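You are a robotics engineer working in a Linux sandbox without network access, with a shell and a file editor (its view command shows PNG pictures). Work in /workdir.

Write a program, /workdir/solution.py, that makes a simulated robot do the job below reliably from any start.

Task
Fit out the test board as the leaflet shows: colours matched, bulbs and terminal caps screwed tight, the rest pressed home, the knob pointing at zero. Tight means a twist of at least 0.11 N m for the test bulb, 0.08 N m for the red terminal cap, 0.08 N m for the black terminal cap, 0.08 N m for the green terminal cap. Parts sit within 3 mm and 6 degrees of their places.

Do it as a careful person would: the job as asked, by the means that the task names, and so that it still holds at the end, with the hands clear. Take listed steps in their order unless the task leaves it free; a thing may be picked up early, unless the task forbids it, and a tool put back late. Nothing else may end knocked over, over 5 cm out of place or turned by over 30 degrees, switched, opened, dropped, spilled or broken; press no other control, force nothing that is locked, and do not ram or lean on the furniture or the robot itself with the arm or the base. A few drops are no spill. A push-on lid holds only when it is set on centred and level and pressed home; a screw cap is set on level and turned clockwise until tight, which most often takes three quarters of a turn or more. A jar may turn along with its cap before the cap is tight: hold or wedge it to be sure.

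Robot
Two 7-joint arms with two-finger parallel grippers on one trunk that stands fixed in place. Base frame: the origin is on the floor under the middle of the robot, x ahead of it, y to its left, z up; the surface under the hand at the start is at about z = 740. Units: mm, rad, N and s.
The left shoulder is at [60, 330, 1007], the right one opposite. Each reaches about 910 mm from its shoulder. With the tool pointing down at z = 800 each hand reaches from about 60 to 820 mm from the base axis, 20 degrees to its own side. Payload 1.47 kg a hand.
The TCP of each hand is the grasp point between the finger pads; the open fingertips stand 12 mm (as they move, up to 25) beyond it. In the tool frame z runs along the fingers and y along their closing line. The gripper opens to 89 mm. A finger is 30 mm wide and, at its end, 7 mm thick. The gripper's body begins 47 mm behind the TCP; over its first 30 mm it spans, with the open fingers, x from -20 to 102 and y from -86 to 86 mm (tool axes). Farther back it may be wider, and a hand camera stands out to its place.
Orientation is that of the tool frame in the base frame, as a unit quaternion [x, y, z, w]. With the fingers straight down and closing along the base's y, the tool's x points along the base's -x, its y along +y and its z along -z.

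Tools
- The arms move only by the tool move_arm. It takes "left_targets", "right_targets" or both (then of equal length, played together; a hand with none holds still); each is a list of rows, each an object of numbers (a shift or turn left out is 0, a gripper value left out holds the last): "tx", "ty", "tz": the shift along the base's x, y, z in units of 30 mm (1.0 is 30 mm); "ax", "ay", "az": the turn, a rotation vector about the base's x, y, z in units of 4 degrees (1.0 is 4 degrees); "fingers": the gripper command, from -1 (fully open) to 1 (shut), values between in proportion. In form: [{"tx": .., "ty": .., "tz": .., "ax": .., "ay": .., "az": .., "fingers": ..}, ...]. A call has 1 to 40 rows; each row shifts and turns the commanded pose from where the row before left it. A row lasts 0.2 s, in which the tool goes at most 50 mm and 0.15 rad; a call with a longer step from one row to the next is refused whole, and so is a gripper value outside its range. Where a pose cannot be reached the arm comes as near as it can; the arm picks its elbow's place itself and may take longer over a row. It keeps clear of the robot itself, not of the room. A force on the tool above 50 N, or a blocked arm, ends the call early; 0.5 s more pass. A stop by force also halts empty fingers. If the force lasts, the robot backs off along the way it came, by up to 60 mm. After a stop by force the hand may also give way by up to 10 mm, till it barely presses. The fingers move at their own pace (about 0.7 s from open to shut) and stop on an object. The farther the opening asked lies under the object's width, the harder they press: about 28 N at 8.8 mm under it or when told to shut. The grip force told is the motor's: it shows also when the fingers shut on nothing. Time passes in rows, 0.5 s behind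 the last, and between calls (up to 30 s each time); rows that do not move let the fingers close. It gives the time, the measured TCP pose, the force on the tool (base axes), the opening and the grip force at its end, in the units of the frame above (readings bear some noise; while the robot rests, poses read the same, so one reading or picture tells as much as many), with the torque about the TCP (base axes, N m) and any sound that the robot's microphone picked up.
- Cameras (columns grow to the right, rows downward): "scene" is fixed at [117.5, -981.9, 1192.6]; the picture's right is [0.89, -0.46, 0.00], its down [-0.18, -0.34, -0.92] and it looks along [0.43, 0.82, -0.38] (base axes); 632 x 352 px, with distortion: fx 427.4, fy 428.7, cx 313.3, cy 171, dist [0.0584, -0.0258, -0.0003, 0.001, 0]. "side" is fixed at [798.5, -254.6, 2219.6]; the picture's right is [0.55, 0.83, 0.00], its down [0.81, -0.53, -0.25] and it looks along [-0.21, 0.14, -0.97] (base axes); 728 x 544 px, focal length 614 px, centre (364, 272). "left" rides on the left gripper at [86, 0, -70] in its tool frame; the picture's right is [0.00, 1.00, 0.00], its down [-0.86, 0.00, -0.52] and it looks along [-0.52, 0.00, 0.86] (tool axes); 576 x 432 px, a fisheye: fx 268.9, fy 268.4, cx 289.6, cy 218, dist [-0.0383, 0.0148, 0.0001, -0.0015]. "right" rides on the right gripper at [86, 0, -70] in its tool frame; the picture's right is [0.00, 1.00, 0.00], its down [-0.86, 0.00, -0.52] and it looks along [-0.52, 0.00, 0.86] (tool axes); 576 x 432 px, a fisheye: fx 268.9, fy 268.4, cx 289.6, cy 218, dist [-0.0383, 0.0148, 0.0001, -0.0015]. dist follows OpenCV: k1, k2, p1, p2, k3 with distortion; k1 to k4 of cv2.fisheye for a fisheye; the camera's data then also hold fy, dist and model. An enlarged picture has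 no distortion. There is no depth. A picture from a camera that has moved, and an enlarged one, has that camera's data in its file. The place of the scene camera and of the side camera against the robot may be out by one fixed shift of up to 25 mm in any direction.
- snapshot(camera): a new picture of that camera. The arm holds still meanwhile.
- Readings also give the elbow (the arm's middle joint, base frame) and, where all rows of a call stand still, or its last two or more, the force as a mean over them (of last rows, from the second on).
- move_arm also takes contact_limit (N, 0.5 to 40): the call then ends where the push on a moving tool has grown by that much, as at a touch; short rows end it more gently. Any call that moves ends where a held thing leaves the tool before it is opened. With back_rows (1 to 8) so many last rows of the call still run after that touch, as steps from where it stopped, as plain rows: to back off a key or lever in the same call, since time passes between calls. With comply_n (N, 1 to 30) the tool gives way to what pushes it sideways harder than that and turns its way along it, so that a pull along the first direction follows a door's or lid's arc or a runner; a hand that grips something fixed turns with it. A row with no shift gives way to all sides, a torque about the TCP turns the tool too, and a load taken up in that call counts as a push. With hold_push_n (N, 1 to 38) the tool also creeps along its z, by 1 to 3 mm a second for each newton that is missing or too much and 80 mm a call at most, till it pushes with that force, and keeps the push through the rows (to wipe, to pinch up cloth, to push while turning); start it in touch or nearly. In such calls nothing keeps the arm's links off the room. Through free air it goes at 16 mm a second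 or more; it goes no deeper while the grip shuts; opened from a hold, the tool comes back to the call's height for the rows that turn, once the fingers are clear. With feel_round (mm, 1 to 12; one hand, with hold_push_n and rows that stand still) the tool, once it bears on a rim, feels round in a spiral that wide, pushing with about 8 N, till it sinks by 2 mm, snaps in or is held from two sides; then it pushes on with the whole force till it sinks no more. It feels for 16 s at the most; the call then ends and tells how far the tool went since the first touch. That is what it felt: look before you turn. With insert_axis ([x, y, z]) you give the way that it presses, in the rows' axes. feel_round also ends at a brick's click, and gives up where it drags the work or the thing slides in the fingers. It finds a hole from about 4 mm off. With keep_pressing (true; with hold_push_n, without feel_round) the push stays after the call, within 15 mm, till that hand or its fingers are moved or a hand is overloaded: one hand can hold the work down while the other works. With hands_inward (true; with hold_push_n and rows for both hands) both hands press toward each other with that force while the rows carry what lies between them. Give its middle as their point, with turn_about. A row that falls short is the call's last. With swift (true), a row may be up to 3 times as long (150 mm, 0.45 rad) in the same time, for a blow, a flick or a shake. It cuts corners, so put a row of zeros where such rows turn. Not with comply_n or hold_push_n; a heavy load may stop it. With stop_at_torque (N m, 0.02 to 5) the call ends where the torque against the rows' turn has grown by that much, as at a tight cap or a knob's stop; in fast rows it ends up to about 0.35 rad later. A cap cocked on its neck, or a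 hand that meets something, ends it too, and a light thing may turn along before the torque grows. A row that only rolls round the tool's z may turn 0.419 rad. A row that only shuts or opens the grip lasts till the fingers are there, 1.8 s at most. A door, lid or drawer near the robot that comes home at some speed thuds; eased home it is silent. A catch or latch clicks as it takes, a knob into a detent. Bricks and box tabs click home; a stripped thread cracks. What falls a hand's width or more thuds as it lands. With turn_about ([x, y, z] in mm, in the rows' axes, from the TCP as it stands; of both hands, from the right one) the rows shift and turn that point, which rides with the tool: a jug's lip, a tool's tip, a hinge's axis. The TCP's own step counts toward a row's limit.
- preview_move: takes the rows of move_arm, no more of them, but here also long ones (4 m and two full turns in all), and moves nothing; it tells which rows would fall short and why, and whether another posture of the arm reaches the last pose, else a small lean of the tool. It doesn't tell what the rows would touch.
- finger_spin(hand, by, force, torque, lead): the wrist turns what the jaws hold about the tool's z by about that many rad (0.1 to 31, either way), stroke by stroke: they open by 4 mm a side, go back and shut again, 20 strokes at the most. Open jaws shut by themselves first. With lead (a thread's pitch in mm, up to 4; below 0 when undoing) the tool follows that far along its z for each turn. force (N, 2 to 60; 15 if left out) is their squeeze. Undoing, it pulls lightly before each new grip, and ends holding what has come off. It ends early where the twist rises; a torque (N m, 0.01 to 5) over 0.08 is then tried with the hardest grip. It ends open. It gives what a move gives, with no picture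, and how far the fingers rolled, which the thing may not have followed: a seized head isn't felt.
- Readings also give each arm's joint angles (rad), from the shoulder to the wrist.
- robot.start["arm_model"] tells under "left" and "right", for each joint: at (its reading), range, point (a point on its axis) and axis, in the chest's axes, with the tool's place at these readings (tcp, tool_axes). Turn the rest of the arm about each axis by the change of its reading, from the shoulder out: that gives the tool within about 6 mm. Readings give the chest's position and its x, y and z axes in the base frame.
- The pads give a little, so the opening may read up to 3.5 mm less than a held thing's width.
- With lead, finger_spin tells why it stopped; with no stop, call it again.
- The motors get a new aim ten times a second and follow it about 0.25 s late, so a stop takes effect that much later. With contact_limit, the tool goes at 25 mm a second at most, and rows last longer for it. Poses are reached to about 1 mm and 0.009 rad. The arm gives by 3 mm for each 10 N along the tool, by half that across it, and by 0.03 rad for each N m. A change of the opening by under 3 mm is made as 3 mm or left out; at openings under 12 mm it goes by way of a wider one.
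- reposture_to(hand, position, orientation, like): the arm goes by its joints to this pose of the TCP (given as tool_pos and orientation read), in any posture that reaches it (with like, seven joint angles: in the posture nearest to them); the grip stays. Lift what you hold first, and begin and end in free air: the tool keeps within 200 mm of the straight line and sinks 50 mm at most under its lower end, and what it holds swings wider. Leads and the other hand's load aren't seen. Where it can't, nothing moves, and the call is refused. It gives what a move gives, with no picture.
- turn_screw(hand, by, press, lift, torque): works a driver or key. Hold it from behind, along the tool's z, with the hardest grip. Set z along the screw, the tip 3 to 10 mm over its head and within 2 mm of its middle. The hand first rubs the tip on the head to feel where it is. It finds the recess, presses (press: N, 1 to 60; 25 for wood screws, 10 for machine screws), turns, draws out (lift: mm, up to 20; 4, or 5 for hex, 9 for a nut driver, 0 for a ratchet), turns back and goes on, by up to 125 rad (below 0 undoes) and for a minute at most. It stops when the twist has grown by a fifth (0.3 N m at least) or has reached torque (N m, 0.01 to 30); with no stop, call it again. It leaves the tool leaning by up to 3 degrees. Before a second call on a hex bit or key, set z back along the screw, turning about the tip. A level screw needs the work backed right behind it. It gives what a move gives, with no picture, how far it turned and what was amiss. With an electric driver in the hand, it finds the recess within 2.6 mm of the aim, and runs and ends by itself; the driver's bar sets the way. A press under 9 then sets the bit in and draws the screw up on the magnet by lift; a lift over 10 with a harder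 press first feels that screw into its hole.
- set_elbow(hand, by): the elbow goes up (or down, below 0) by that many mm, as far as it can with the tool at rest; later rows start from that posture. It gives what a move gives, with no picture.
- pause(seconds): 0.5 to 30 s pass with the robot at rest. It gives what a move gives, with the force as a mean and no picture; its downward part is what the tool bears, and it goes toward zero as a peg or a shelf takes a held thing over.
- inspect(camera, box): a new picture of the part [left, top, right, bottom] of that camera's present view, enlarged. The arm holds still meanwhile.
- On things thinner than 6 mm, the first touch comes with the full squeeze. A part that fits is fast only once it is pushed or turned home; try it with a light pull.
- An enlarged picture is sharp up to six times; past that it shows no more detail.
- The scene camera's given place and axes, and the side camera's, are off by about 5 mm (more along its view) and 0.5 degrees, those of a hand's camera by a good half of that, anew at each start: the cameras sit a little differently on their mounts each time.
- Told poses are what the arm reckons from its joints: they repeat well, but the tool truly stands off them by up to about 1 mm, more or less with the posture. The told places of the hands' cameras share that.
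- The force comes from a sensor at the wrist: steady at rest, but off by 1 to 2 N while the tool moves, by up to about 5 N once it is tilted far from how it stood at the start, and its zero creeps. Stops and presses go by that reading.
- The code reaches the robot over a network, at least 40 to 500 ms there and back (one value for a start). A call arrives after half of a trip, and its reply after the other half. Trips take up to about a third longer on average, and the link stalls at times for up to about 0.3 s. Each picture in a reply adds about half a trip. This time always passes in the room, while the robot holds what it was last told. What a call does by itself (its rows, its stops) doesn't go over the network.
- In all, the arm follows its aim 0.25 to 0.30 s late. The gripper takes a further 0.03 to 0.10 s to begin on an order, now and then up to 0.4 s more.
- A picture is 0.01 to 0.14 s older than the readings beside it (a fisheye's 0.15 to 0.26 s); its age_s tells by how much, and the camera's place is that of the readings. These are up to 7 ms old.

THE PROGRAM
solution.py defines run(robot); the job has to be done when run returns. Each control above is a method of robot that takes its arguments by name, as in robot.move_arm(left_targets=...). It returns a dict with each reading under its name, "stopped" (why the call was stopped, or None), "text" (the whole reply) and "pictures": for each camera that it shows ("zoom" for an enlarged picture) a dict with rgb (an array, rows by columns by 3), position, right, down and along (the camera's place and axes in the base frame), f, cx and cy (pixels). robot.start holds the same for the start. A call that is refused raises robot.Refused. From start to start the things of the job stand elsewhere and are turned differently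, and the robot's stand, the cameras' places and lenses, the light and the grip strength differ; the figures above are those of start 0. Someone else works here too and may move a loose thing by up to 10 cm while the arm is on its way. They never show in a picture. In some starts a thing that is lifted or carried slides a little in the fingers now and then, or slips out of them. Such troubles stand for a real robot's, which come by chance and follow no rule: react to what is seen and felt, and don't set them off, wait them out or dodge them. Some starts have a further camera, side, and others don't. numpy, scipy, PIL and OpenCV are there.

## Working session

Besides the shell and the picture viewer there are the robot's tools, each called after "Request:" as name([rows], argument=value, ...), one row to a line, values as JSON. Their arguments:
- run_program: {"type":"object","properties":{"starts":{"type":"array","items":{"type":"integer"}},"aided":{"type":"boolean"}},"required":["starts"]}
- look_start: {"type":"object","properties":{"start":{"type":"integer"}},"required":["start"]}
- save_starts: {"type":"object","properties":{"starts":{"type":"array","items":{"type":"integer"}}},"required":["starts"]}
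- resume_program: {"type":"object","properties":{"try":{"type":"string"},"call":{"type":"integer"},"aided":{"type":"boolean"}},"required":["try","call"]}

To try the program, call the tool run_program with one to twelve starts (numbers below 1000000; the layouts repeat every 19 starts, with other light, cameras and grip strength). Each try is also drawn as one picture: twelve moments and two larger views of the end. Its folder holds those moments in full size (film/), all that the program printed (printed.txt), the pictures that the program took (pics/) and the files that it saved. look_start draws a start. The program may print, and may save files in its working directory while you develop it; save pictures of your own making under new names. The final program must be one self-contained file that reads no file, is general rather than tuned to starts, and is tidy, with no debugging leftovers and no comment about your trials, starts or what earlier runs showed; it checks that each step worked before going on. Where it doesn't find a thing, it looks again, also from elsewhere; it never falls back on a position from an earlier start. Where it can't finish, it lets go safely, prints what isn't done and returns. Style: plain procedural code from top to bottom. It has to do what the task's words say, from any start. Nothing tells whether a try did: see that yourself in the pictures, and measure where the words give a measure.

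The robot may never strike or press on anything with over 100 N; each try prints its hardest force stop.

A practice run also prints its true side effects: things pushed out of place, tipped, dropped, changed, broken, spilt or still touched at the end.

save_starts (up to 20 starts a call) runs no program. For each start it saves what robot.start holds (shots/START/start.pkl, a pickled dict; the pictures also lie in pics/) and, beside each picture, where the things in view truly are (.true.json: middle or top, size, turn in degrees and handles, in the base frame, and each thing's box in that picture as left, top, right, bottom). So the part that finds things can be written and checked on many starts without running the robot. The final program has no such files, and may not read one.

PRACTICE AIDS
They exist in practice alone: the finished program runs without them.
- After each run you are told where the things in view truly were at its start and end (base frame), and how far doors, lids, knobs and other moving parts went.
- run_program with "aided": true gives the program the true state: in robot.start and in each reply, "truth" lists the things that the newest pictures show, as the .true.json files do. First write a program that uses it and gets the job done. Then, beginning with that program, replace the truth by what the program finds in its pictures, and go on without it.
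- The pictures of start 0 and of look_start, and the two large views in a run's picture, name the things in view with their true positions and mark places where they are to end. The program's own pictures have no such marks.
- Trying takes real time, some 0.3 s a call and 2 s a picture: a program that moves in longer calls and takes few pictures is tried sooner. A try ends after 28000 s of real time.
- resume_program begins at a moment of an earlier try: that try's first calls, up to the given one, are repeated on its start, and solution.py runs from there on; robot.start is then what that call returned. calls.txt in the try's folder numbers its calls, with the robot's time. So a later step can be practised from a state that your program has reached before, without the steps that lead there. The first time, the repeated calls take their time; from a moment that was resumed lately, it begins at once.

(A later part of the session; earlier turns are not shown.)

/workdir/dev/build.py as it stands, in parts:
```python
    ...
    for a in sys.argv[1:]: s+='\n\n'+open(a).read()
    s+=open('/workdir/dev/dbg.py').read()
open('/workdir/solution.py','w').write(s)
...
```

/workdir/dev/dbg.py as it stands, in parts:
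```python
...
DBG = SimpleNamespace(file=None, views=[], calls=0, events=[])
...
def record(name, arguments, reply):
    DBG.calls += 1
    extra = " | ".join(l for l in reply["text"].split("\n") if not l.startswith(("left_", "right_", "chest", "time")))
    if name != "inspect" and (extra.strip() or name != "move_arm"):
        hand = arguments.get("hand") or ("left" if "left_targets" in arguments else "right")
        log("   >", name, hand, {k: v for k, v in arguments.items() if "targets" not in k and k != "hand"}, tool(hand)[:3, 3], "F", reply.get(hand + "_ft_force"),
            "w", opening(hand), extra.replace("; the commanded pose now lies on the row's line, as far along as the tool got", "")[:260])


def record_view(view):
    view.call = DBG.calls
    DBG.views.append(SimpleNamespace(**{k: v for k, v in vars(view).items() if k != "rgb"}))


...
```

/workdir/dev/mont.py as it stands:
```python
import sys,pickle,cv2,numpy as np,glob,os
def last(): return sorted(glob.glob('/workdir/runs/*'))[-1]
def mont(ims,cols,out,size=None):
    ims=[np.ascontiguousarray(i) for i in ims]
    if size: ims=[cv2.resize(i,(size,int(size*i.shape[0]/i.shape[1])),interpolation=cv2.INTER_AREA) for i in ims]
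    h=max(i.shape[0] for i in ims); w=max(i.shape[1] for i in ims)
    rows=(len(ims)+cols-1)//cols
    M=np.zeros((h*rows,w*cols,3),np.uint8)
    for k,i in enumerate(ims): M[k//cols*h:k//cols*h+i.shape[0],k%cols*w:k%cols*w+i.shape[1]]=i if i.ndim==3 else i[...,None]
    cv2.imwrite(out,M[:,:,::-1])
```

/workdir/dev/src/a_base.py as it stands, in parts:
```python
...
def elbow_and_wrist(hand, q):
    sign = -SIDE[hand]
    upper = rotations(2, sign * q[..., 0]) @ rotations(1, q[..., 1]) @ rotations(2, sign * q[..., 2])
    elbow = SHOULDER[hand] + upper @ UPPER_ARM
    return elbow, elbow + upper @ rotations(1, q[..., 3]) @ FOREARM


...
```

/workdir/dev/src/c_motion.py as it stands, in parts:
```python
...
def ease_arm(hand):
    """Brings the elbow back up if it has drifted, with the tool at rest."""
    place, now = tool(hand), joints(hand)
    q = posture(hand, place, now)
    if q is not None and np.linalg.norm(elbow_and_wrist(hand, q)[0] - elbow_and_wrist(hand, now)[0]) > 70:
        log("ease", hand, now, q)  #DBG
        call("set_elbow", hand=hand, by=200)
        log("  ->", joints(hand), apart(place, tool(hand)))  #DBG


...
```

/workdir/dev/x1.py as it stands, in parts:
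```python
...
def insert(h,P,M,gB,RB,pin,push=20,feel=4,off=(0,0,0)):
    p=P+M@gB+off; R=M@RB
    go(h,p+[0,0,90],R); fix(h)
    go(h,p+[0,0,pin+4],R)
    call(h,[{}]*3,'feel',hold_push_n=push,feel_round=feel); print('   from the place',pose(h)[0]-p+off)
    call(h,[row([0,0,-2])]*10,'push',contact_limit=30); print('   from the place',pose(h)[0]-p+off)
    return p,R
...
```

Request:
run_program(starts=[4,14,3])

```text
start 4: the program ran to its end; ended at 75 s after 54 calls; force stops 0; side effects: none; picture: runs/011_start4/film.png
truly, at the start (base frame, mm): test bulb middle [739.0, 418.0, 764.0], turned -38.0 degrees; test bulb middle [852.0, 343.0, 759.0], turned -13.0 degrees; fuse carrier middle [683.0, -298.0, 754.0], turned -8.0 degrees; fuse carrier middle [404.0, -207.0, 752.0], turned -79.0 degrees; black capacitor middle [527.0, 312.0, 752.0], turned -75.0 degrees; shorting link middle [431.0, 601.0, 746.0], turned -40.0 degrees; yellow capacitor middle [667.0, 313.0, 753.0], turned 68.0 degrees; shorting link middle [513.0, 562.0, 746.0], turned -14.0 degrees; blue capacitor middle [715.0, 289.0, 755.0], turned 84.0 degrees; shorting link middle [652.0, 588.0, 746.0], turned 155.0 degrees; red capacitor middle [755.0, 544.0, 756.0], turned -58.0 degrees; shorting link middle [404.0, 267.0, 746.0], turned -24.0 degrees; regulator knob middle [476.0, -164.0, 749.0], turned -113.0 degrees; orange lens middle [394.0, -23.0, 748.0], turned -81.0 degrees; green lens middle [664.0, -378.0, 748.0], turned 96.0 degrees; red terminal cap middle [411.0, -102.0, 749.0], turned 99.0 degrees
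truly, at the end (base frame, mm): test bulb middle [739.0, 418.0, 764.0], turned -38.0 degrees; test bulb middle [852.0, 343.0, 759.0], turned -13.0 degrees; fuse carrier middle [683.0, -298.0, 754.0], turned -8.0 degrees; fuse carrier middle [404.0, -207.0, 752.0], turned -79.0 degrees; black capacitor middle [527.0, 312.0, 752.0], turned -75.0 degrees; shorting link middle [431.0, 601.0, 746.0], turned -40.0 degrees; yellow capacitor middle [667.0, 313.0, 753.0], turned 68.0 degrees; shorting link middle [513.0, 562.0, 746.0], turned -14.0 degrees; blue capacitor middle [715.0, 289.0, 755.0], turned 84.0 degrees; shorting link middle [652.0, 588.0, 746.0], turned 155.0 degrees; red capacitor middle [755.0, 544.0, 756.0], turned -58.0 degrees; shorting link middle [404.0, 267.0, 746.0], turned -24.0 degrees; regulator knob middle [476.0, -164.0, 749.0], turned -113.0 degrees; orange lens middle [394.0, -23.0, 748.0], turned -81.0 degrees; green lens middle [664.0, -378.0, 748.0], turned 96.0 degrees; red terminal cap middle [411.0, -102.0, 749.0], turned 99.0 degrees
cpu 2

start 14: the program ran to its end; ended at 88 s after 57 calls; force stops 0; side effects: none; picture: runs/011_start14/film.png
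truly, at the start (base frame, mm): test bulb middle [718.0, 431.0, 759.0], turned 6.0 degrees; test bulb middle [679.0, 300.0, 758.0], turned -49.0 degrees; fuse carrier middle [652.0, -396.0, 754.0], turned -126.0 degrees; fuse carrier middle [561.0, -314.0, 752.0], turned -115.0 degrees; black capacitor middle [661.0, 256.0, 776.0], turned -160.0 degrees; shorting link middle [518.0, 167.0, 746.0], turned -114.0 degrees; yellow capacitor middle [382.0, -159.0, 753.0], turned 72.0 degrees; shorting link middle [680.0, 175.0, 746.0], turned 110.0 degrees; blue capacitor middle [415.0, 161.0, 755.0], turned -151.0 degrees; shorting link middle [333.0, 246.0, 746.0], turned -36.0 degrees; red capacitor middle [358.0, 79.0, 756.0], turned -7.0 degrees; shorting link middle [395.0, 420.0, 746.0], turned -110.0 degrees; regulator knob middle [561.0, -407.0, 749.0], turned -61.0 degrees; orange lens middle [608.0, -517.0, 748.0], turned -158.0 degrees; green lens middle [472.0, -593.0, 748.0], turned 92.0 degrees; red terminal cap middle [476.0, -266.0, 749.0], turned 6.0 degrees
truly, at the end (base frame, mm): test bulb middle [718.0, 431.0, 759.0], turned 6.0 degrees; test bulb middle [683.0, 300.0, 758.0], turned -44.0 degrees; fuse carrier middle [652.0, -396.0, 754.0], turned -126.0 degrees; fuse carrier middle [561.0, -314.0, 752.0], turned -115.0 degrees; black capacitor middle [658.0, 286.0, 776.0], turned -154.0 degrees; shorting link middle [518.0, 167.0, 746.0], turned -114.0 degrees; yellow capacitor middle [382.0, -159.0, 753.0], turned 72.0 degrees; shorting link middle [680.0, 175.0, 746.0], turned 110.0 degrees; blue capacitor middle [415.0, 161.0, 755.0], turned -151.0 degrees; shorting link middle [333.0, 246.0, 746.0], turned -36.0 degrees; red capacitor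 middle [358.0, 79.0, 756.0], turned -7.0 degrees; shorting link middle [395.0, 420.0, 746.0], turned -110.0 degrees; regulator knob middle [561.0, -407.0, 749.0], turned -61.0 degrees; orange lens middle [608.0, -517.0, 748.0], turned -158.0 degrees; green lens middle [472.0, -593.0, 748.0], turned 92.0 degrees; red terminal cap middle [476.0, -266.0, 749.0], turned 6.0 degrees
cpu 2

start 3: the program ran to its end; ended at 76 s after 55 calls; force stops 0; side effects: none; picture: runs/011_start3/film.png
truly, at the start (base frame, mm): test bulb middle [729.0, 316.0, 759.0], turned -168.0 degrees; test bulb middle [610.0, 185.0, 782.0], turned -90.0 degrees; fuse carrier middle [427.0, -464.0, 752.0], turned 122.0 degrees; fuse carrier middle [593.0, -575.0, 752.0], turned -87.0 degrees; black capacitor middle [461.0, 410.0, 752.0], turned 97.0 degrees; shorting link middle [746.0, 179.0, 746.0], turned 119.0 degrees; yellow capacitor middle [327.0, 50.0, 753.0], turned 143.0 degrees; shorting link middle [579.0, 339.0, 746.0], turned 112.0 degrees; blue capacitor middle [463.0, 107.0, 755.0], turned -89.0 degrees; shorting link middle [371.0, 385.0, 746.0], turned -159.0 degrees; red capacitor middle [321.0, 257.0, 756.0], turned 27.0 degrees; shorting link middle [334.0, 146.0, 746.0], turned -152.0 degrees; regulator knob middle [504.0, -447.0, 749.0], turned -100.0 degrees; orange lens middle [380.0, -372.0, 748.0], turned -155.0 degrees; green lens middle [376.0, -334.0, 748.0], turned 146.0 degrees; red terminal cap middle [347.0, -285.0, 749.0], turned 33.0 degrees
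truly, at the end (base frame, mm): test bulb middle [729.0, 316.0, 759.0], turned -168.0 degrees; test bulb middle [610.0, 185.0, 782.0], turned -90.0 degrees; fuse carrier middle [427.0, -464.0, 752.0], turned 122.0 degrees; fuse carrier middle [593.0, -575.0, 752.0], turned -87.0 degrees; black capacitor middle [461.0, 410.0, 752.0], turned 97.0 degrees; shorting link middle [746.0, 179.0, 746.0], turned 119.0 degrees; yellow capacitor middle [327.0, 50.0, 753.0], turned 143.0 degrees; shorting link middle [579.0, 339.0, 746.0], turned 112.0 degrees; blue capacitor middle [463.0, 107.0, 755.0], turned -89.0 degrees; shorting link middle [371.0, 385.0, 746.0], turned -159.0 degrees; red capacitor middle [321.0, 257.0, 756.0], turned 27.0 degrees; shorting link middle [334.0, 146.0, 746.0], turned -152.0 degrees; regulator knob middle [504.0, -447.0, 749.0], turned -100.0 degrees; orange lens middle [380.0, -372.0, 748.0], turned -155.0 degrees; green lens middle [376.0, -334.0, 748.0], turned 146.0 degrees; red terminal cap middle [347.0, -285.0, 749.0], turned 33.0 degrees
cpu 2
```

```bash
cd /workdir && cat runs/011_start14/log.txt runs/011_start3/log.txt | cut -c1-220; cat > dev/data.py <<'E'
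import sys,pickle,glob,json,cv2,numpy as np
sys.path.insert(0,'/workdir'); sys.path.insert(0,'/workdir/dev')
import solution as S
from mont import mont
W=S.world
def load(run):
    d=pickle.load(open(run+'/views.pkl','rb')); W.mount=d['mount']; W.mount_error={h:m.copy() for h,m in d['mount_error'].items()}; W.table=740.
    return d['views']
def pix(run,v):
    v.rgb=cv2.imread(f'{run}/pics/{v.call:03d}_zoom.png')[:,:,::-1].copy(); return v
def views(run): return [pix(run,v) for v in load(run)]
def truth(n):
    best=[]
    for f in glob.glob(f'/workdir/shots/{n%19}/pics/*.true.json'):
        t=json.load(open(f)); t=t if isinstance(t,list) else list(t.values())[0]
        for o in t:
            if not any(o['name']==b['name'] and o['middle']==b['middle'] for b in best): best.append(o)
    return best
E
head -c 700 shots/4/pics/000_scene.true.json; python3 - <<'E'
import sys; sys.path.insert(0,'/workdir/dev')
from data import *
V=views('runs/011_start14'); mont([v.rgb for v in V],6,'pics/a.png',330)
E
```

```text
[1 8]    > move_arm right {} [ 298.8 -559.5 1011.2] F [0.1, 0.0, 0.0] w 88.80 right joints allow a turn about the tool's z of: [3.142, -4.363]
[1 8] ease right [-0.01 -0.63 -0.6   2.37 -0.35  1.33  0.34] [-0.76 -0.5  -0.    2.39 -0.    1.26 -0.  ]
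[2 9]    > set_elbow right {'by': 200} [ 299.  -559.3 1010.9] F [0.1, -0.1, 0.0] w 88.80 right hand out of reach, approached as far as the arm can: row 1
[2 9]   -> [-0.34 -0.54 -0.34  2.38 -0.18  1.28  0.17] (np.float64(0.41231056256183224), np.float64(0.11461605127265831))
[3 14]    > move_arm left {} [ 271.   125.2 1020.7] F [-0.4, 0.0, 0.4] w 88.80 left joints allow a turn about the tool's z of: [4.363, -4.014]
[3 14] ease left [ 0.24 -0.95  0.38  2.63  0.4   1.2  -0.36] [ 0.76 -0.87  0.01  2.65  0.01  1.12 -0.  ]
[4 16]    > set_elbow left {'by': 200} [ 271.2  125.1 1020.6] F [-0.6, 0.3, 0.3] w 88.80 left hand out of reach, approached as far as the arm can: row 1
[4 16]   -> [ 0.57 -0.88  0.15  2.65  0.15  1.13 -0.14] (np.float64(0.2449489742783213), np.float64(0.1064186281720091))
[6 19]    > move_arm left {} [ 489.5  109.1 1021.2] F [-0.7, 0.4, 0.1] w 88.80 left joints allow a turn about the tool's z of: [3.142, -3.142]
[8 21]    > move_arm left {} [ 631.5  108.2 1009.2] F [-0.8, 0.4, 0.2] w 88.80 left joints allow a turn about the tool's z of: [3.316, -2.967]
[10 24]    > move_arm left {} [646.9 247.9 995.8] F [-1.3, 0.5, 0.2] w 88.80 left joints allow a turn about the tool's z of: [3.142, -2.967]
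[12 26]    > move_arm left {} [ 484.1  251.2 1021.3] F [-0.7, 0.4, 0.3] w 88.80 left joints allow a turn about the tool's z of: [3.84, -3.84]
[14 29]    > move_arm left {} [ 255.9  261.2 1020.8] F [-0.7, 0.3, 0.4] w 88.80 left joints allow a turn about the tool's z of: [4.887, -3.491]
[16 32]    > move_arm left {} [ 255.   381.7 1021.2] F [-0.8, 0.3, 0.3] w 88.80 left joints allow a turn about the tool's z of: [4.887, -3.665]
[18 35]    > move_arm left {} [ 484.4  389.5 1021.2] F [-1.1, 0.5, 0.3] w 88.80 left joints allow a turn about the tool's z of: [3.84, -3.142]
[20 37]    > move_arm left {} [647.1 392.5 996.7] F [-1.5, 0.7, 0.4] w 88.80 left joints allow a turn about the tool's z of: [2.967, -3.142]
[22 40]    > move_arm left {} [ 630.5  533.1 1008.2] F [-1.1, 0.4, 0.2] w 88.80 left joints allow a turn about the tool's z of: [2.967, -3.316]
[24 42]    > move_arm left {} [ 489.9  530.6 1021.4] F [-0.6, 0.6, 0.2] w 88.80 left joints allow a turn about the tool's z of: [3.84, -2.967]
[26 45]    > move_arm left {} [ 270.8  514.4 1020.1] F [-0.4, 0.4, -0.1] w 88.80 left joints allow a turn about the tool's z of: [4.538, -4.538]
[26 45] ease left [-0.33 -0.97 -0.28  2.66 -0.3   1.2   0.28] [-0.72 -0.93  0.    2.67  0.    1.16 -0.  ]
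[27 47]    > set_elbow left {'by': 200} [ 270.2  514.8 1020.4] F [-0.5, 0.2, 0.0] w 88.80 left hand out of reach, approached as far as the arm can: row 1
[27 47]   -> [-0.43 -0.95 -0.21  2.67 -0.22  1.19  0.21] (np.float64(0.7810249675906539), np.float64(0.11385703925203919))
[29 49]    > move_arm left {} [ 300.4  560.8 1009.8] F [-0.3, -0.1, 0.1] w 88.80 left joints allow a turn about the tool's z of: [4.363, -4.363]
[30 53]    > move_arm right {} [ 271.2 -125.1 1020. ] F [0.1, 0.0, 0.2] w 88.80 right joints allow a turn about the tool's z of: [4.014, -4.363]
[30 53] ease right [ 0.45 -0.9   0.24  2.64  0.25  1.15 -0.22] [ 0.77 -0.87 -0.    2.65  0.    1.12 -0.  ]
[31 54]    > set_elbow right {'by': 200} [ 271.2 -125.1 1020.3] F [0.0, -0.2, 0.1] w 88.80 right hand out of reach, approached as far as the arm can: row 1
[31 54]   -> [ 0.6  -0.87  0.13  2.64  0.13  1.13 -0.11] (np.float64(0.2999999999999545), np.float64(0.14936168554913495))
[33 57]    > move_arm right {} [ 490.9 -110.1 1020.4] F [0.0, 0.0, 0.1] w 88.80 right joints allow a turn about the tool's z of: [3.142, -3.142]
[35 59]    > move_arm right {} [ 631.4 -108.2 1009.3] F [0.1, -0.1, -0.1] w 88.80 right joints allow a turn about the tool's z of: [2.967, -3.316]
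[37 62]    > move_arm right {} [ 647.9 -248.3  996.5] F [0.0, -0.1, -0.1] w 88.80 right joints allow a turn about the tool's z of: [2.967, -3.142]
[39 64]    > move_arm right {} [ 484.4 -251.1 1021.3] F [0.0, -0.1, 0.2] w 88.80 right joints allow a turn about the tool's z of: [3.84, -3.84]
[41 67]    > move_arm right {} [ 257.1 -261.1 1020.5] F [0.2, -0.2, 0.1] w 88.80 right joints allow a turn about the tool's z of: [3.665, -4.887]
[43 70]    > move_arm right {} [ 255.1 -382.3 1020.8] F [0.2, -0.1, 0.1] w 88.80 right joints allow a turn about the tool's z of: [3.665, -4.887]
[43 70] ease right [-0.02 -1.3  -0.13  2.78 -0.17  1.42  0.2 ] [-0.26 -1.29  0.    2.78 -0.    1.4  -0.  ]
[44 71]    > set_elbow right {'by': 200} [ 255.1 -382.2 1020.8] F [0.1, -0.1, 0.0] w 88.80 right hand out of reach, approached as far as the arm can: row 1
[44 71]   -> [-0.02 -1.3  -0.13  2.78 -0.17  1.42  0.19] (np.float64(0.10000000000002274), np.float64(0.0))
[46 74]    > move_arm right {} [ 484.4 -390.4 1020.9] F [0.1, 0.1, -0.1] w 88.80 right joints allow a turn about the tool's z of: [3.142, -3.84]
[48 77]    > move_arm right {} [ 647.8 -392.4  995.8] F [0.1, -0.1, 0.0] w 88.80 right joints allow a turn about the tool's z of: [3.142, -2.967]
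[50 79]    > move_arm right {} [ 631.4 -533.  1009. ] F [0.2, -0.2, 0.0] w 88.80 right joints allow a turn about the tool's z of: [3.665, -2.967]
[52 82]    > move_arm right {} [ 489.9 -531.8 1021.6] F [0.3, -0.2, 0.0] w 88.80 right joints allow a turn about the tool's z of: [2.967, -3.84]
[54 85]    > move_arm right {} [ 270.7 -514.7 1020.2] F [0.3, -0.2, 0.0] w 88.80 right joints allow a turn about the tool's z of: [4.538, -4.538]
[54 85] ease right [-0.29 -0.98 -0.3   2.67 -0.33  1.21  0.31] [-0.72 -0.93  0.01  2.68  0.    1.15 -0.  ]
[55 86]    > set_elbow right {'by': 200} [ 271.  -515.1 1020.5] F [0.2, -0.2, -0.1] w 88.80 right hand out of reach, approached as far as the arm can: row 1
[55 86]   -> [-0.39 -0.96 -0.23  2.67 -0.25  1.19  0.24] (np.float64(0.5830951894844969), np.float64(0.10735518671677838))
[56 86] views 24
[57 88]    > move_arm right {} [ 300.2 -560.2 1009.8] F [0.2, -0.1, 0.1] w 88.80 right joints allow a turn about the tool's z of: [3.142, -4.363]
[1 8]    > move_arm right {} [ 300.2 -559.9 1011.3] F [0.1, 0.1, -0.1] w 88.80 right joints allow a turn about the tool's z of: [3.142, -4.363]
[1 8] ease right [-0.02 -0.62 -0.59  2.37 -0.34  1.32  0.33] [-0.76 -0.5  -0.    2.38  0.    1.26 -0.  ]
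[2 9]    > set_elbow right {'by': 200} [ 300.3 -559.7 1011. ] F [0.1, -0.1, 0.0] w 88.80 right hand out of reach, approached as far as the arm can: row 1
[2 9]   -> [-0.36 -0.53 -0.33  2.38 -0.17  1.27  0.16] (np.float64(0.3741657386773273), np.float64(0.0))
[3 14]    > move_arm left {} [ 272.4  126.2 1020.5] F [0.0, 0.7, 0.3] w 88.80 left joints allow a turn about the tool's z of: [4.363, -4.014]
[3 14] ease left [ 0.35 -0.92  0.3   2.64  0.32  1.17 -0.29] [ 0.77 -0.87 -0.01  2.65 -0.    1.12 -0.  ]
[4 15]    > set_elbow left {'by': 200} [ 272.5  126.7 1020.8] F [0.1, 1.1, -0.2] w 88.80 left hand out of reach, approached as far as the arm can: row 1
[4 15]   -> [ 0.45 -0.9   0.23  2.64  0.24  1.15 -0.22] (np.float64(0.5916079783099424), np.float64(0.11452842696115419))
[6 18]    > move_arm left {} [ 490.7  109.3 1020.7] F [-0.7, 1.3, -0.2] w 88.80 left joints allow a turn about the tool's z of: [2.967, -3.142]
[8 20]    > move_arm left {} [ 631.   108.  1009.3] F [-0.4, 0.6, 0.2] w 88.80 left joints allow a turn about the tool's z of: [3.316, -2.967]
[10 22]    > move_arm left {} [647.5 248.3 996.4] F [-0.7, 1.1, -0.3] w 88.80 left joints allow a turn about the tool's z of: [3.142, -2.967]
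[12 24]    > move_arm left {} [ 484.6  251.3 1020.6] F [-0.3, 0.8, -0.3] w 88.80 left joints allow a turn about the tool's z of: [3.84, -3.84]
[14 27]    > move_arm left {} [ 256.5  261.7 1021.2] F [-0.1, 1.0, 0.3] w 88.80 left joints allow a turn about the tool's z of: [4.887, -3.142]
[16 29]    > move_arm left {} [ 255.2  382.2 1021.8] F [-0.2, 0.5, -0.2] w 88.80 left joints allow a turn about the tool's z of: [4.887, -3.316]
[18 31]    > move_arm left {} [ 484.2  389.9 1020.6] F [-0.6, 1.1, -0.2] w 88.80 left joints allow a turn about the tool's z of: [3.84, -3.84]
[20 34]    > move_arm left {} [647.7 392.7 996.8] F [-0.4, 1.0, 0.3] w 88.80 left joints allow a turn about the tool's z of: [2.967, -3.142]
[22 36]    > move_arm left {} [ 630.2  532.9 1008.6] F [-0.5, 0.8, 0.2] w 88.80 left joints allow a turn about the tool's z of: [2.967, -3.316]
[24 38]    > move_arm left {} [ 489.7  531.2 1020.7] F [-0.3, 0.9, 0.0] w 88.80 left joints allow a turn about the tool's z of: [3.142, -3.142]
[26 40]    > move_arm left {} [ 270.5  514.6 1020.9] F [-0.8, 0.5, 0.5] w 88.80 left joints allow a turn about the tool's z of: [4.538, -4.363]
[28 42]    > move_arm left {} [ 299.9  560.3 1009.7] F [-0.1, 0.3, -0.1] w 88.80 left joints allow a turn about the tool's z of: [4.363, -4.363]
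[29 46]    > move_arm right {} [ 271.9 -125.3 1021.1] F [-0.1, 0.1, 0.1] w 88.80 right joints allow a turn about the tool's z of: [4.014, -4.363]
[29 46] ease right [ 0.43 -0.9   0.25  2.64  0.25  1.15 -0.23] [ 0.76 -0.87  0.01  2.64  0.    1.12 -0.  ]
[30 47]    > set_elbow right {'by': 200} [ 272.  -125.5 1021.1] F [-0.1, 0.4, 0.3] w 88.80 right hand out of reach, approached as far as the arm can: row 1
[30 47]   -> [ 0.59 -0.88  0.13  2.64  0.13  1.13 -0.12] (np.float64(0.22360679774999168), np.float64(0.11444893396762558))
[32 50]    > move_arm right {} [ 491.4 -110.2 1021.2] F [-0.3, 0.2, -0.1] w 88.80 right joints allow a turn about the tool's z of: [3.142, -3.142]
[34 52]    > move_arm right {} [ 631.3 -108.6 1008.9] F [-0.2, 0.1, -0.3] w 88.80 right joints allow a turn about the tool's z of: [2.967, -3.316]
[36 54]    > move_arm right {} [ 647.9 -247.1  996.7] F [-0.3, 0.0, -0.3] w 88.80 right joints allow a turn about the tool's z of: [2.967, -3.142]
[38 56]    > move_arm right {} [ 484.8 -251.4 1020.9] F [-0.2, 0.1, -0.1] w 88.80 right joints allow a turn about the tool's z of: [3.84, -3.84]
[40 59]    > move_arm right {} [ 257.7 -261.  1020.8] F [0.1, 0.2, -0.3] w 88.80 right joints allow a turn about the tool's z of: [3.665, -4.887]
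[42 61]    > move_arm right {} [ 256.1 -382.5 1020.7] F [-0.1, 0.2, -0.2] w 88.80 right joints allow a turn about the tool's z of: [3.665, -4.887]
[44 64]    > move_arm right {} [ 484.5 -390.6 1020.7] F [-0.3, 0.2, -0.1] w 88.80 right joints allow a turn about the tool's z of: [3.142, -3.84]
[46 66]    > move_arm right {} [ 648.5 -392.3  997. ] F [-0.2, 0.1, -0.3] w 88.80 right joints allow a turn about the tool's z of: [3.142, -2.967]
[48 68]    > move_arm right {} [ 631.5 -533.6 1008.3] F [-0.1, 0.2, -0.1] w 88.80 right joints allow a turn about the tool's z of: [3.665, -2.967]
[50 70]    > move_arm right {} [ 490.2 -531.4 1021. ] F [-0.1, 0.0, -0.2] w 88.80 right joints allow a turn about the tool's z of: [2.967, -3.84]
[52 72]    > move_arm right {} [ 270.8 -515.3 1021. ] F [-0.1, 0.0, -0.3] w 88.80 right joints allow a turn about the tool's z of: [4.538, -4.538]
[52 72] ease right [-0.3  -0.98 -0.29  2.66 -0.32  1.21  0.3 ] [-0.73 -0.93  0.01  2.67  0.    1.15 -0.  ]
[53 74]    > set_elbow right {'by': 200} [ 270.9 -515.9 1021.2] F [-0.1, 0.0, -0.1] w 88.80 right hand out of reach, approached as far as the arm can: row 1
[53 74]   -> [-0.39 -0.96 -0.24  2.67 -0.25  1.19  0.24] (np.float64(0.6403124237433151), np.float64(0.0))
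[54 74] views 24
[55 76]    > move_arm right {} [ 299.9 -559.9 1009.6] F [-0.2, 0.1, 0.0] w 88.80 right joints allow a turn about the tool's z of: [4.363, -4.363]
{"time_s": 0.0, "things": [{"name": "test bulb", "centre": [739.0, 418.0, 764.0], "size": [45.0, 45.0, 75.0], "yaw": -38.0, "tilt": 97, "foot_top_z": [734.0, 794.0], "box": [248, 238, 274, 259]}, {"name": "test bulb", "centre": [852.0, 343.0, 759.0], "size": [45.0, 45.0, 75.0], "yaw": -13.0, "tilt": 79, "foot_top_z": [723.0, 795.0], "box": [212, 218, 233, 242]}, {"name": "fuse carrier", "centre": [683.0, -298.0, 754.0], "size": [24.0, 54.0, 36.0], "yaw": -8.0, "tilt": 114, "foot_top_z": [735.0, 772.0], "box": [266, 82, 275, 95]}, {"name": "fuse carrier", "centre": [404.0, -207.0, 752.0], "size": [24.0, 54.0, 36.0], "yaw": -79.0, "tilt": 108, "foot_top_z": [735.0, 769.0], "box": [334, 94, 347[ WARN:0@0.514] global loadsave.cpp:275 findDecoder imread_('runs/011_start14/pics/005_zoom.png'): can't open/read file: check file path/integrity
Traceback (most recent call last):
  File "<stdin>", line 3, in <module>
  File "/workdir/dev/data.py", line 11, in views
    def views(run): return [pix(run,v) for v in load(run)]
                            ~~~^^^^^^^
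  File "/workdir/dev/data.py", line 10, in pix
    v.rgb=cv2.imread(f'{run}/pics/{v.call:03d}_zoom.png')[:,:,::-1].copy(); return v
          ~~~~~~~~~~~~~~~~~~~~~~~~~~~~~~~~~~~~~~~~~~~~~~~^^^^^^^^^^
TypeError: 'NoneType' object is not subscriptable
```

View /workdir/pics/a.png

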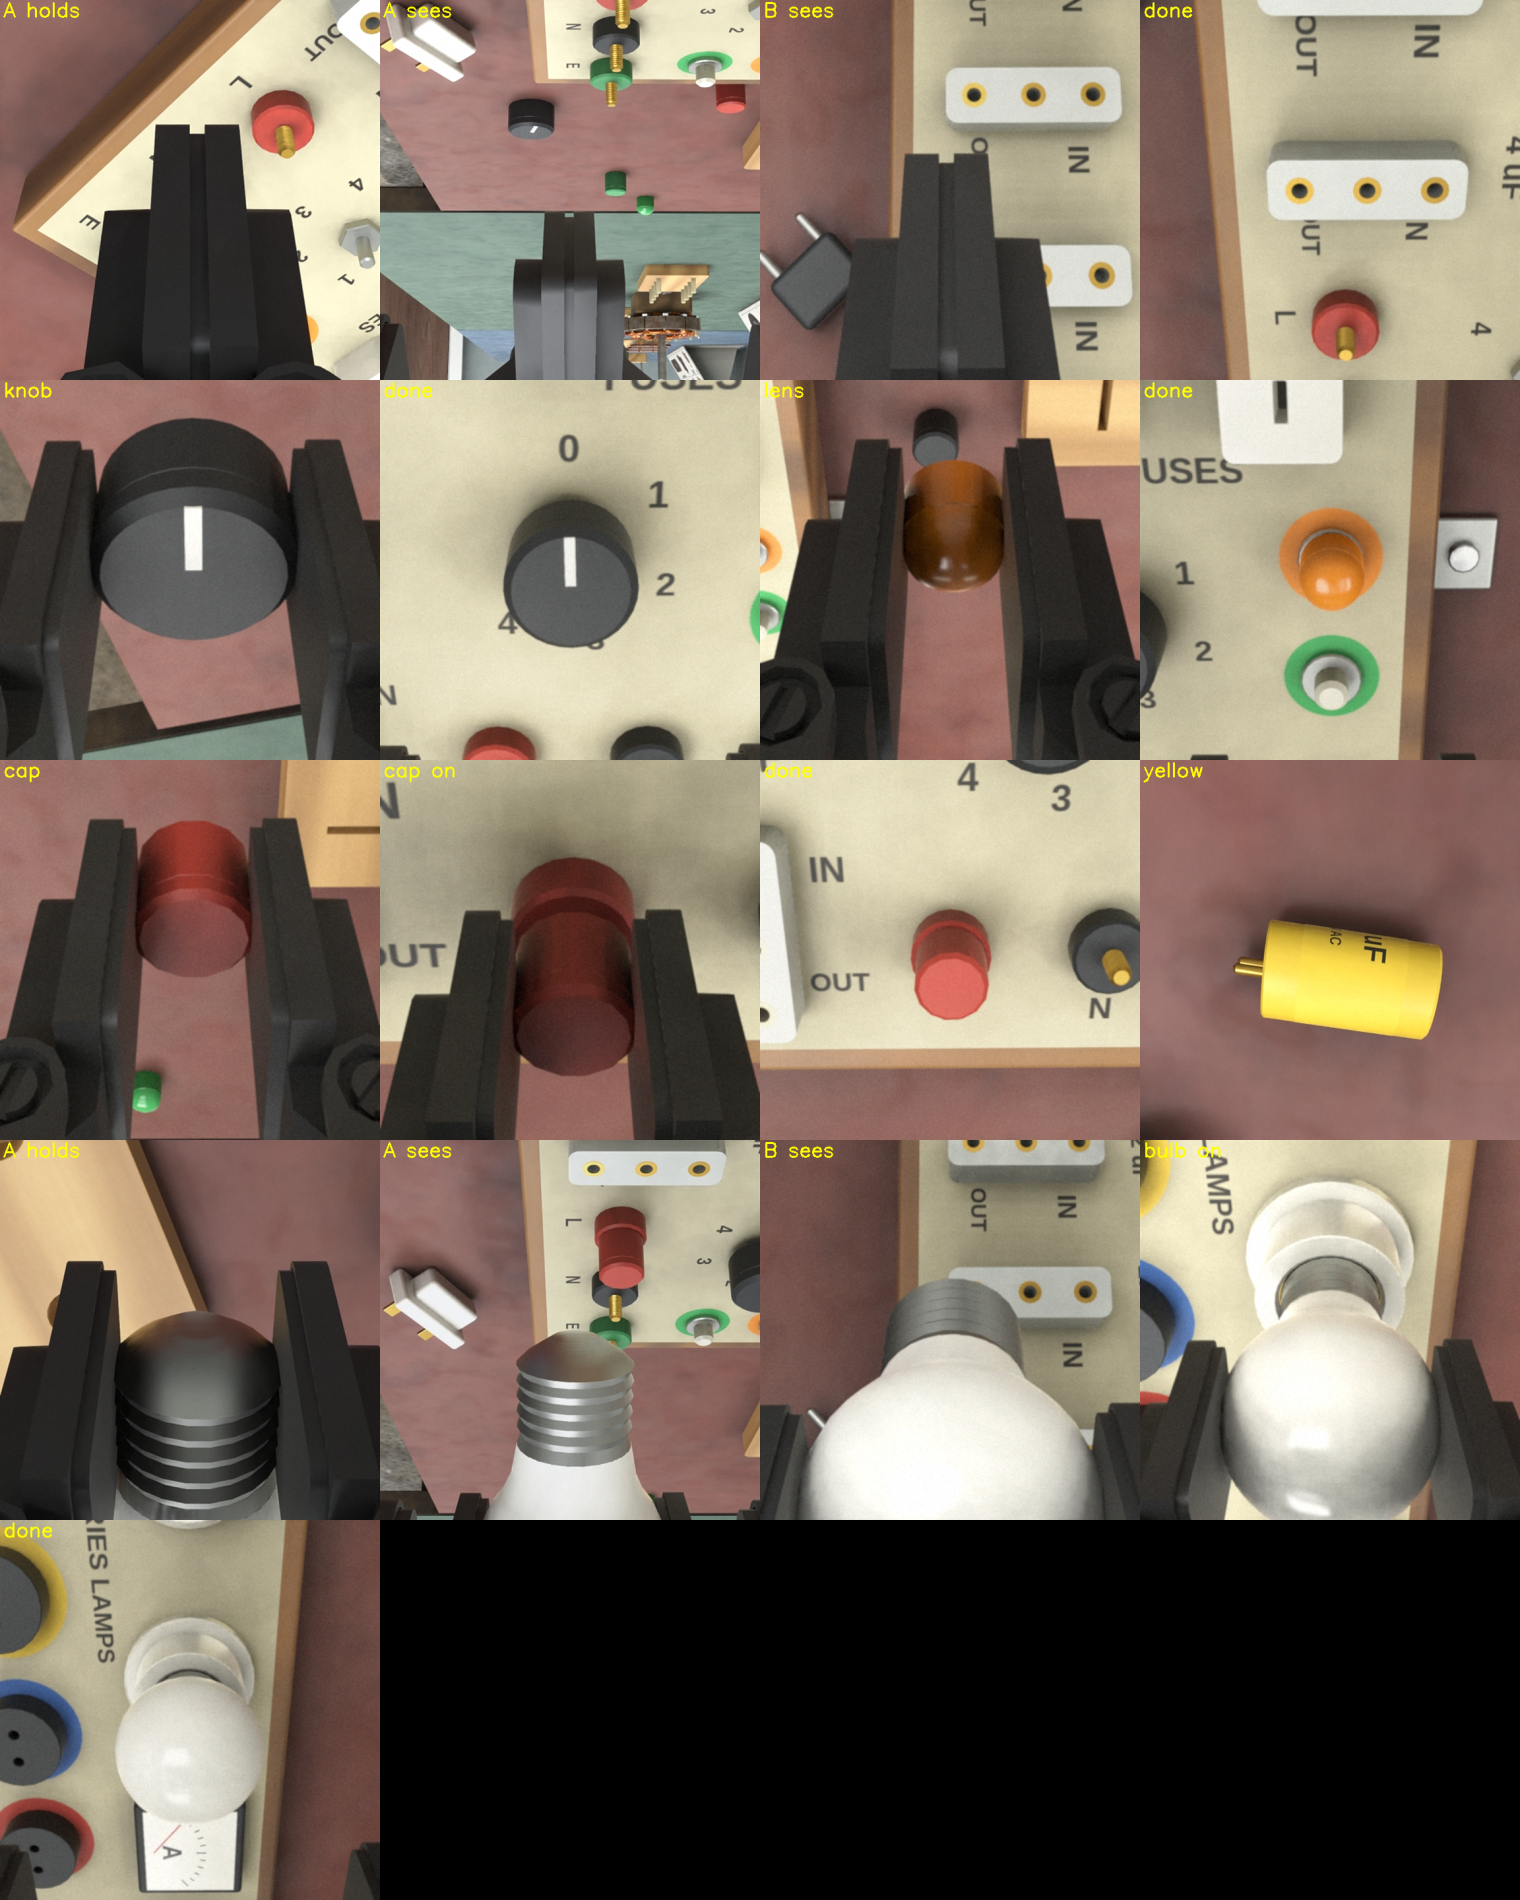

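```bash
cd /workdir && ls runs/011_start14/pics/*.png | xargs -n1 basename | tr '\n' ' '; grep inspect runs/011_start14/calls.txt | cut -d' ' -f1 | tr '\n' ' '; du -sh runs/011_start14; ls -la runs/011_start14
```

```text
000_left.png 000_right.png 000_scene.png 000_side.png 007_zoom.png 009_zoom.png 012_zoom.png 014_zoom.png 017_zoom.png 019_zoom.png 022_zoom.png 024_zoom.png 027_zoom.png 029_zoom.png 032_zoom.png 035_zoom.png 041_zoom.png 043_zoom.png 046_zoom.png 048_zoom.png 051_zoom.png 053_zoom.png 057_zoom.png 059_zoom.png 062_zoom.png 064_zoom.png 067_zoom.png 070_zoom.png 5 7 9 11 13 15 17 19 21 23 25 28 32 34 36 38 40 42 45 47 49 51 53 56 18M	runs/011_start14
total 1564
drwxr-xr-x  4 agent agent    4096 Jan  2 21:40 .
drwxr-xr-x 16 agent agent    4096 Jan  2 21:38 ..
-rw-r--r--  1 agent agent    1054 Jan  1  1970 calls.txt
drwxr-xr-x  2 agent agent    4096 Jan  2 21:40 film
-rw-r--r--  1 agent agent 1526143 Jan  1  1970 film.png
-rw-r--r--  1 agent agent    6202 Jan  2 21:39 log.txt
drwxr-xr-x  2 agent agent    4096 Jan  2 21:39 pics
-rw-r--r--  1 agent agent       6 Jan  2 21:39 printed.txt
-rw-r--r--  1 agent agent   24479 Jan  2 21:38 solution.py
-rw-r--r--  1 agent agent   14727 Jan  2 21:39 views.pkl
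```

```bash
cd /workdir && python3 - <<'E'
import re
s=open('dev/dbg.py').read()
s=s.replace("""    DBG.views.append(SimpleNamespace(**{k: v for k, v in vars(view).items() if k != "rgb"}))""","""    view.number = len(DBG.views)
    DBG.views.append(SimpleNamespace(**{k: v for k, v in vars(view).items() if k != "rgb"}))""")
s=s.replace('("left_", "right_", "chest", "time")','("left_", "right_", "chest", "time", "left joints", "right joints")')
open('dev/dbg.py','w').write(s)
s=open('dev/src/c_motion.py').read()
s=s.replace("np.linalg.norm(elbow_and_wrist(hand, q)[0] - elbow_and_wrist(hand, now)[0]) > 70:","elbow_and_wrist(hand, q)[0][2] > elbow_and_wrist(hand, now)[0][2] + 20:")
open('dev/src/c_motion.py','w').write(s)
s=open('dev/data.py').read()
s=s.replace("""    return d['views']""","""    for k,v in enumerate(d['views']): v.number=k
    return d['views']""").replace("""cv2.imread(f'{run}/pics/{v.call:03d}_zoom.png')""","""cv2.imread(sorted(glob.glob(run+'/pics/*_zoom.png'),key=lambda f:int(f.split('/')[-1].split('_')[0]))[v.number])""")
s=s[:s.index('def truth')]+'''def truth(n):
    best=[]
    for f in glob.glob(f'/workdir/shots/{n%19}/pics/*.true.json'):
        for o in json.load(open(f))['things']:
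            if not any(o['name']==b['name'] and o['centre']==b['centre'] for b in best): best.append(o)
    return best
'''
open('dev/data.py','w').write(s)
E
python3 - <<'E'
import sys; sys.path.insert(0,'/workdir/dev')
from data import *
V=views('runs/011_start14'); mont([v.rgb for v in V],6,'pics/a.png',330); print('ok')
E
```

```text
ok
```

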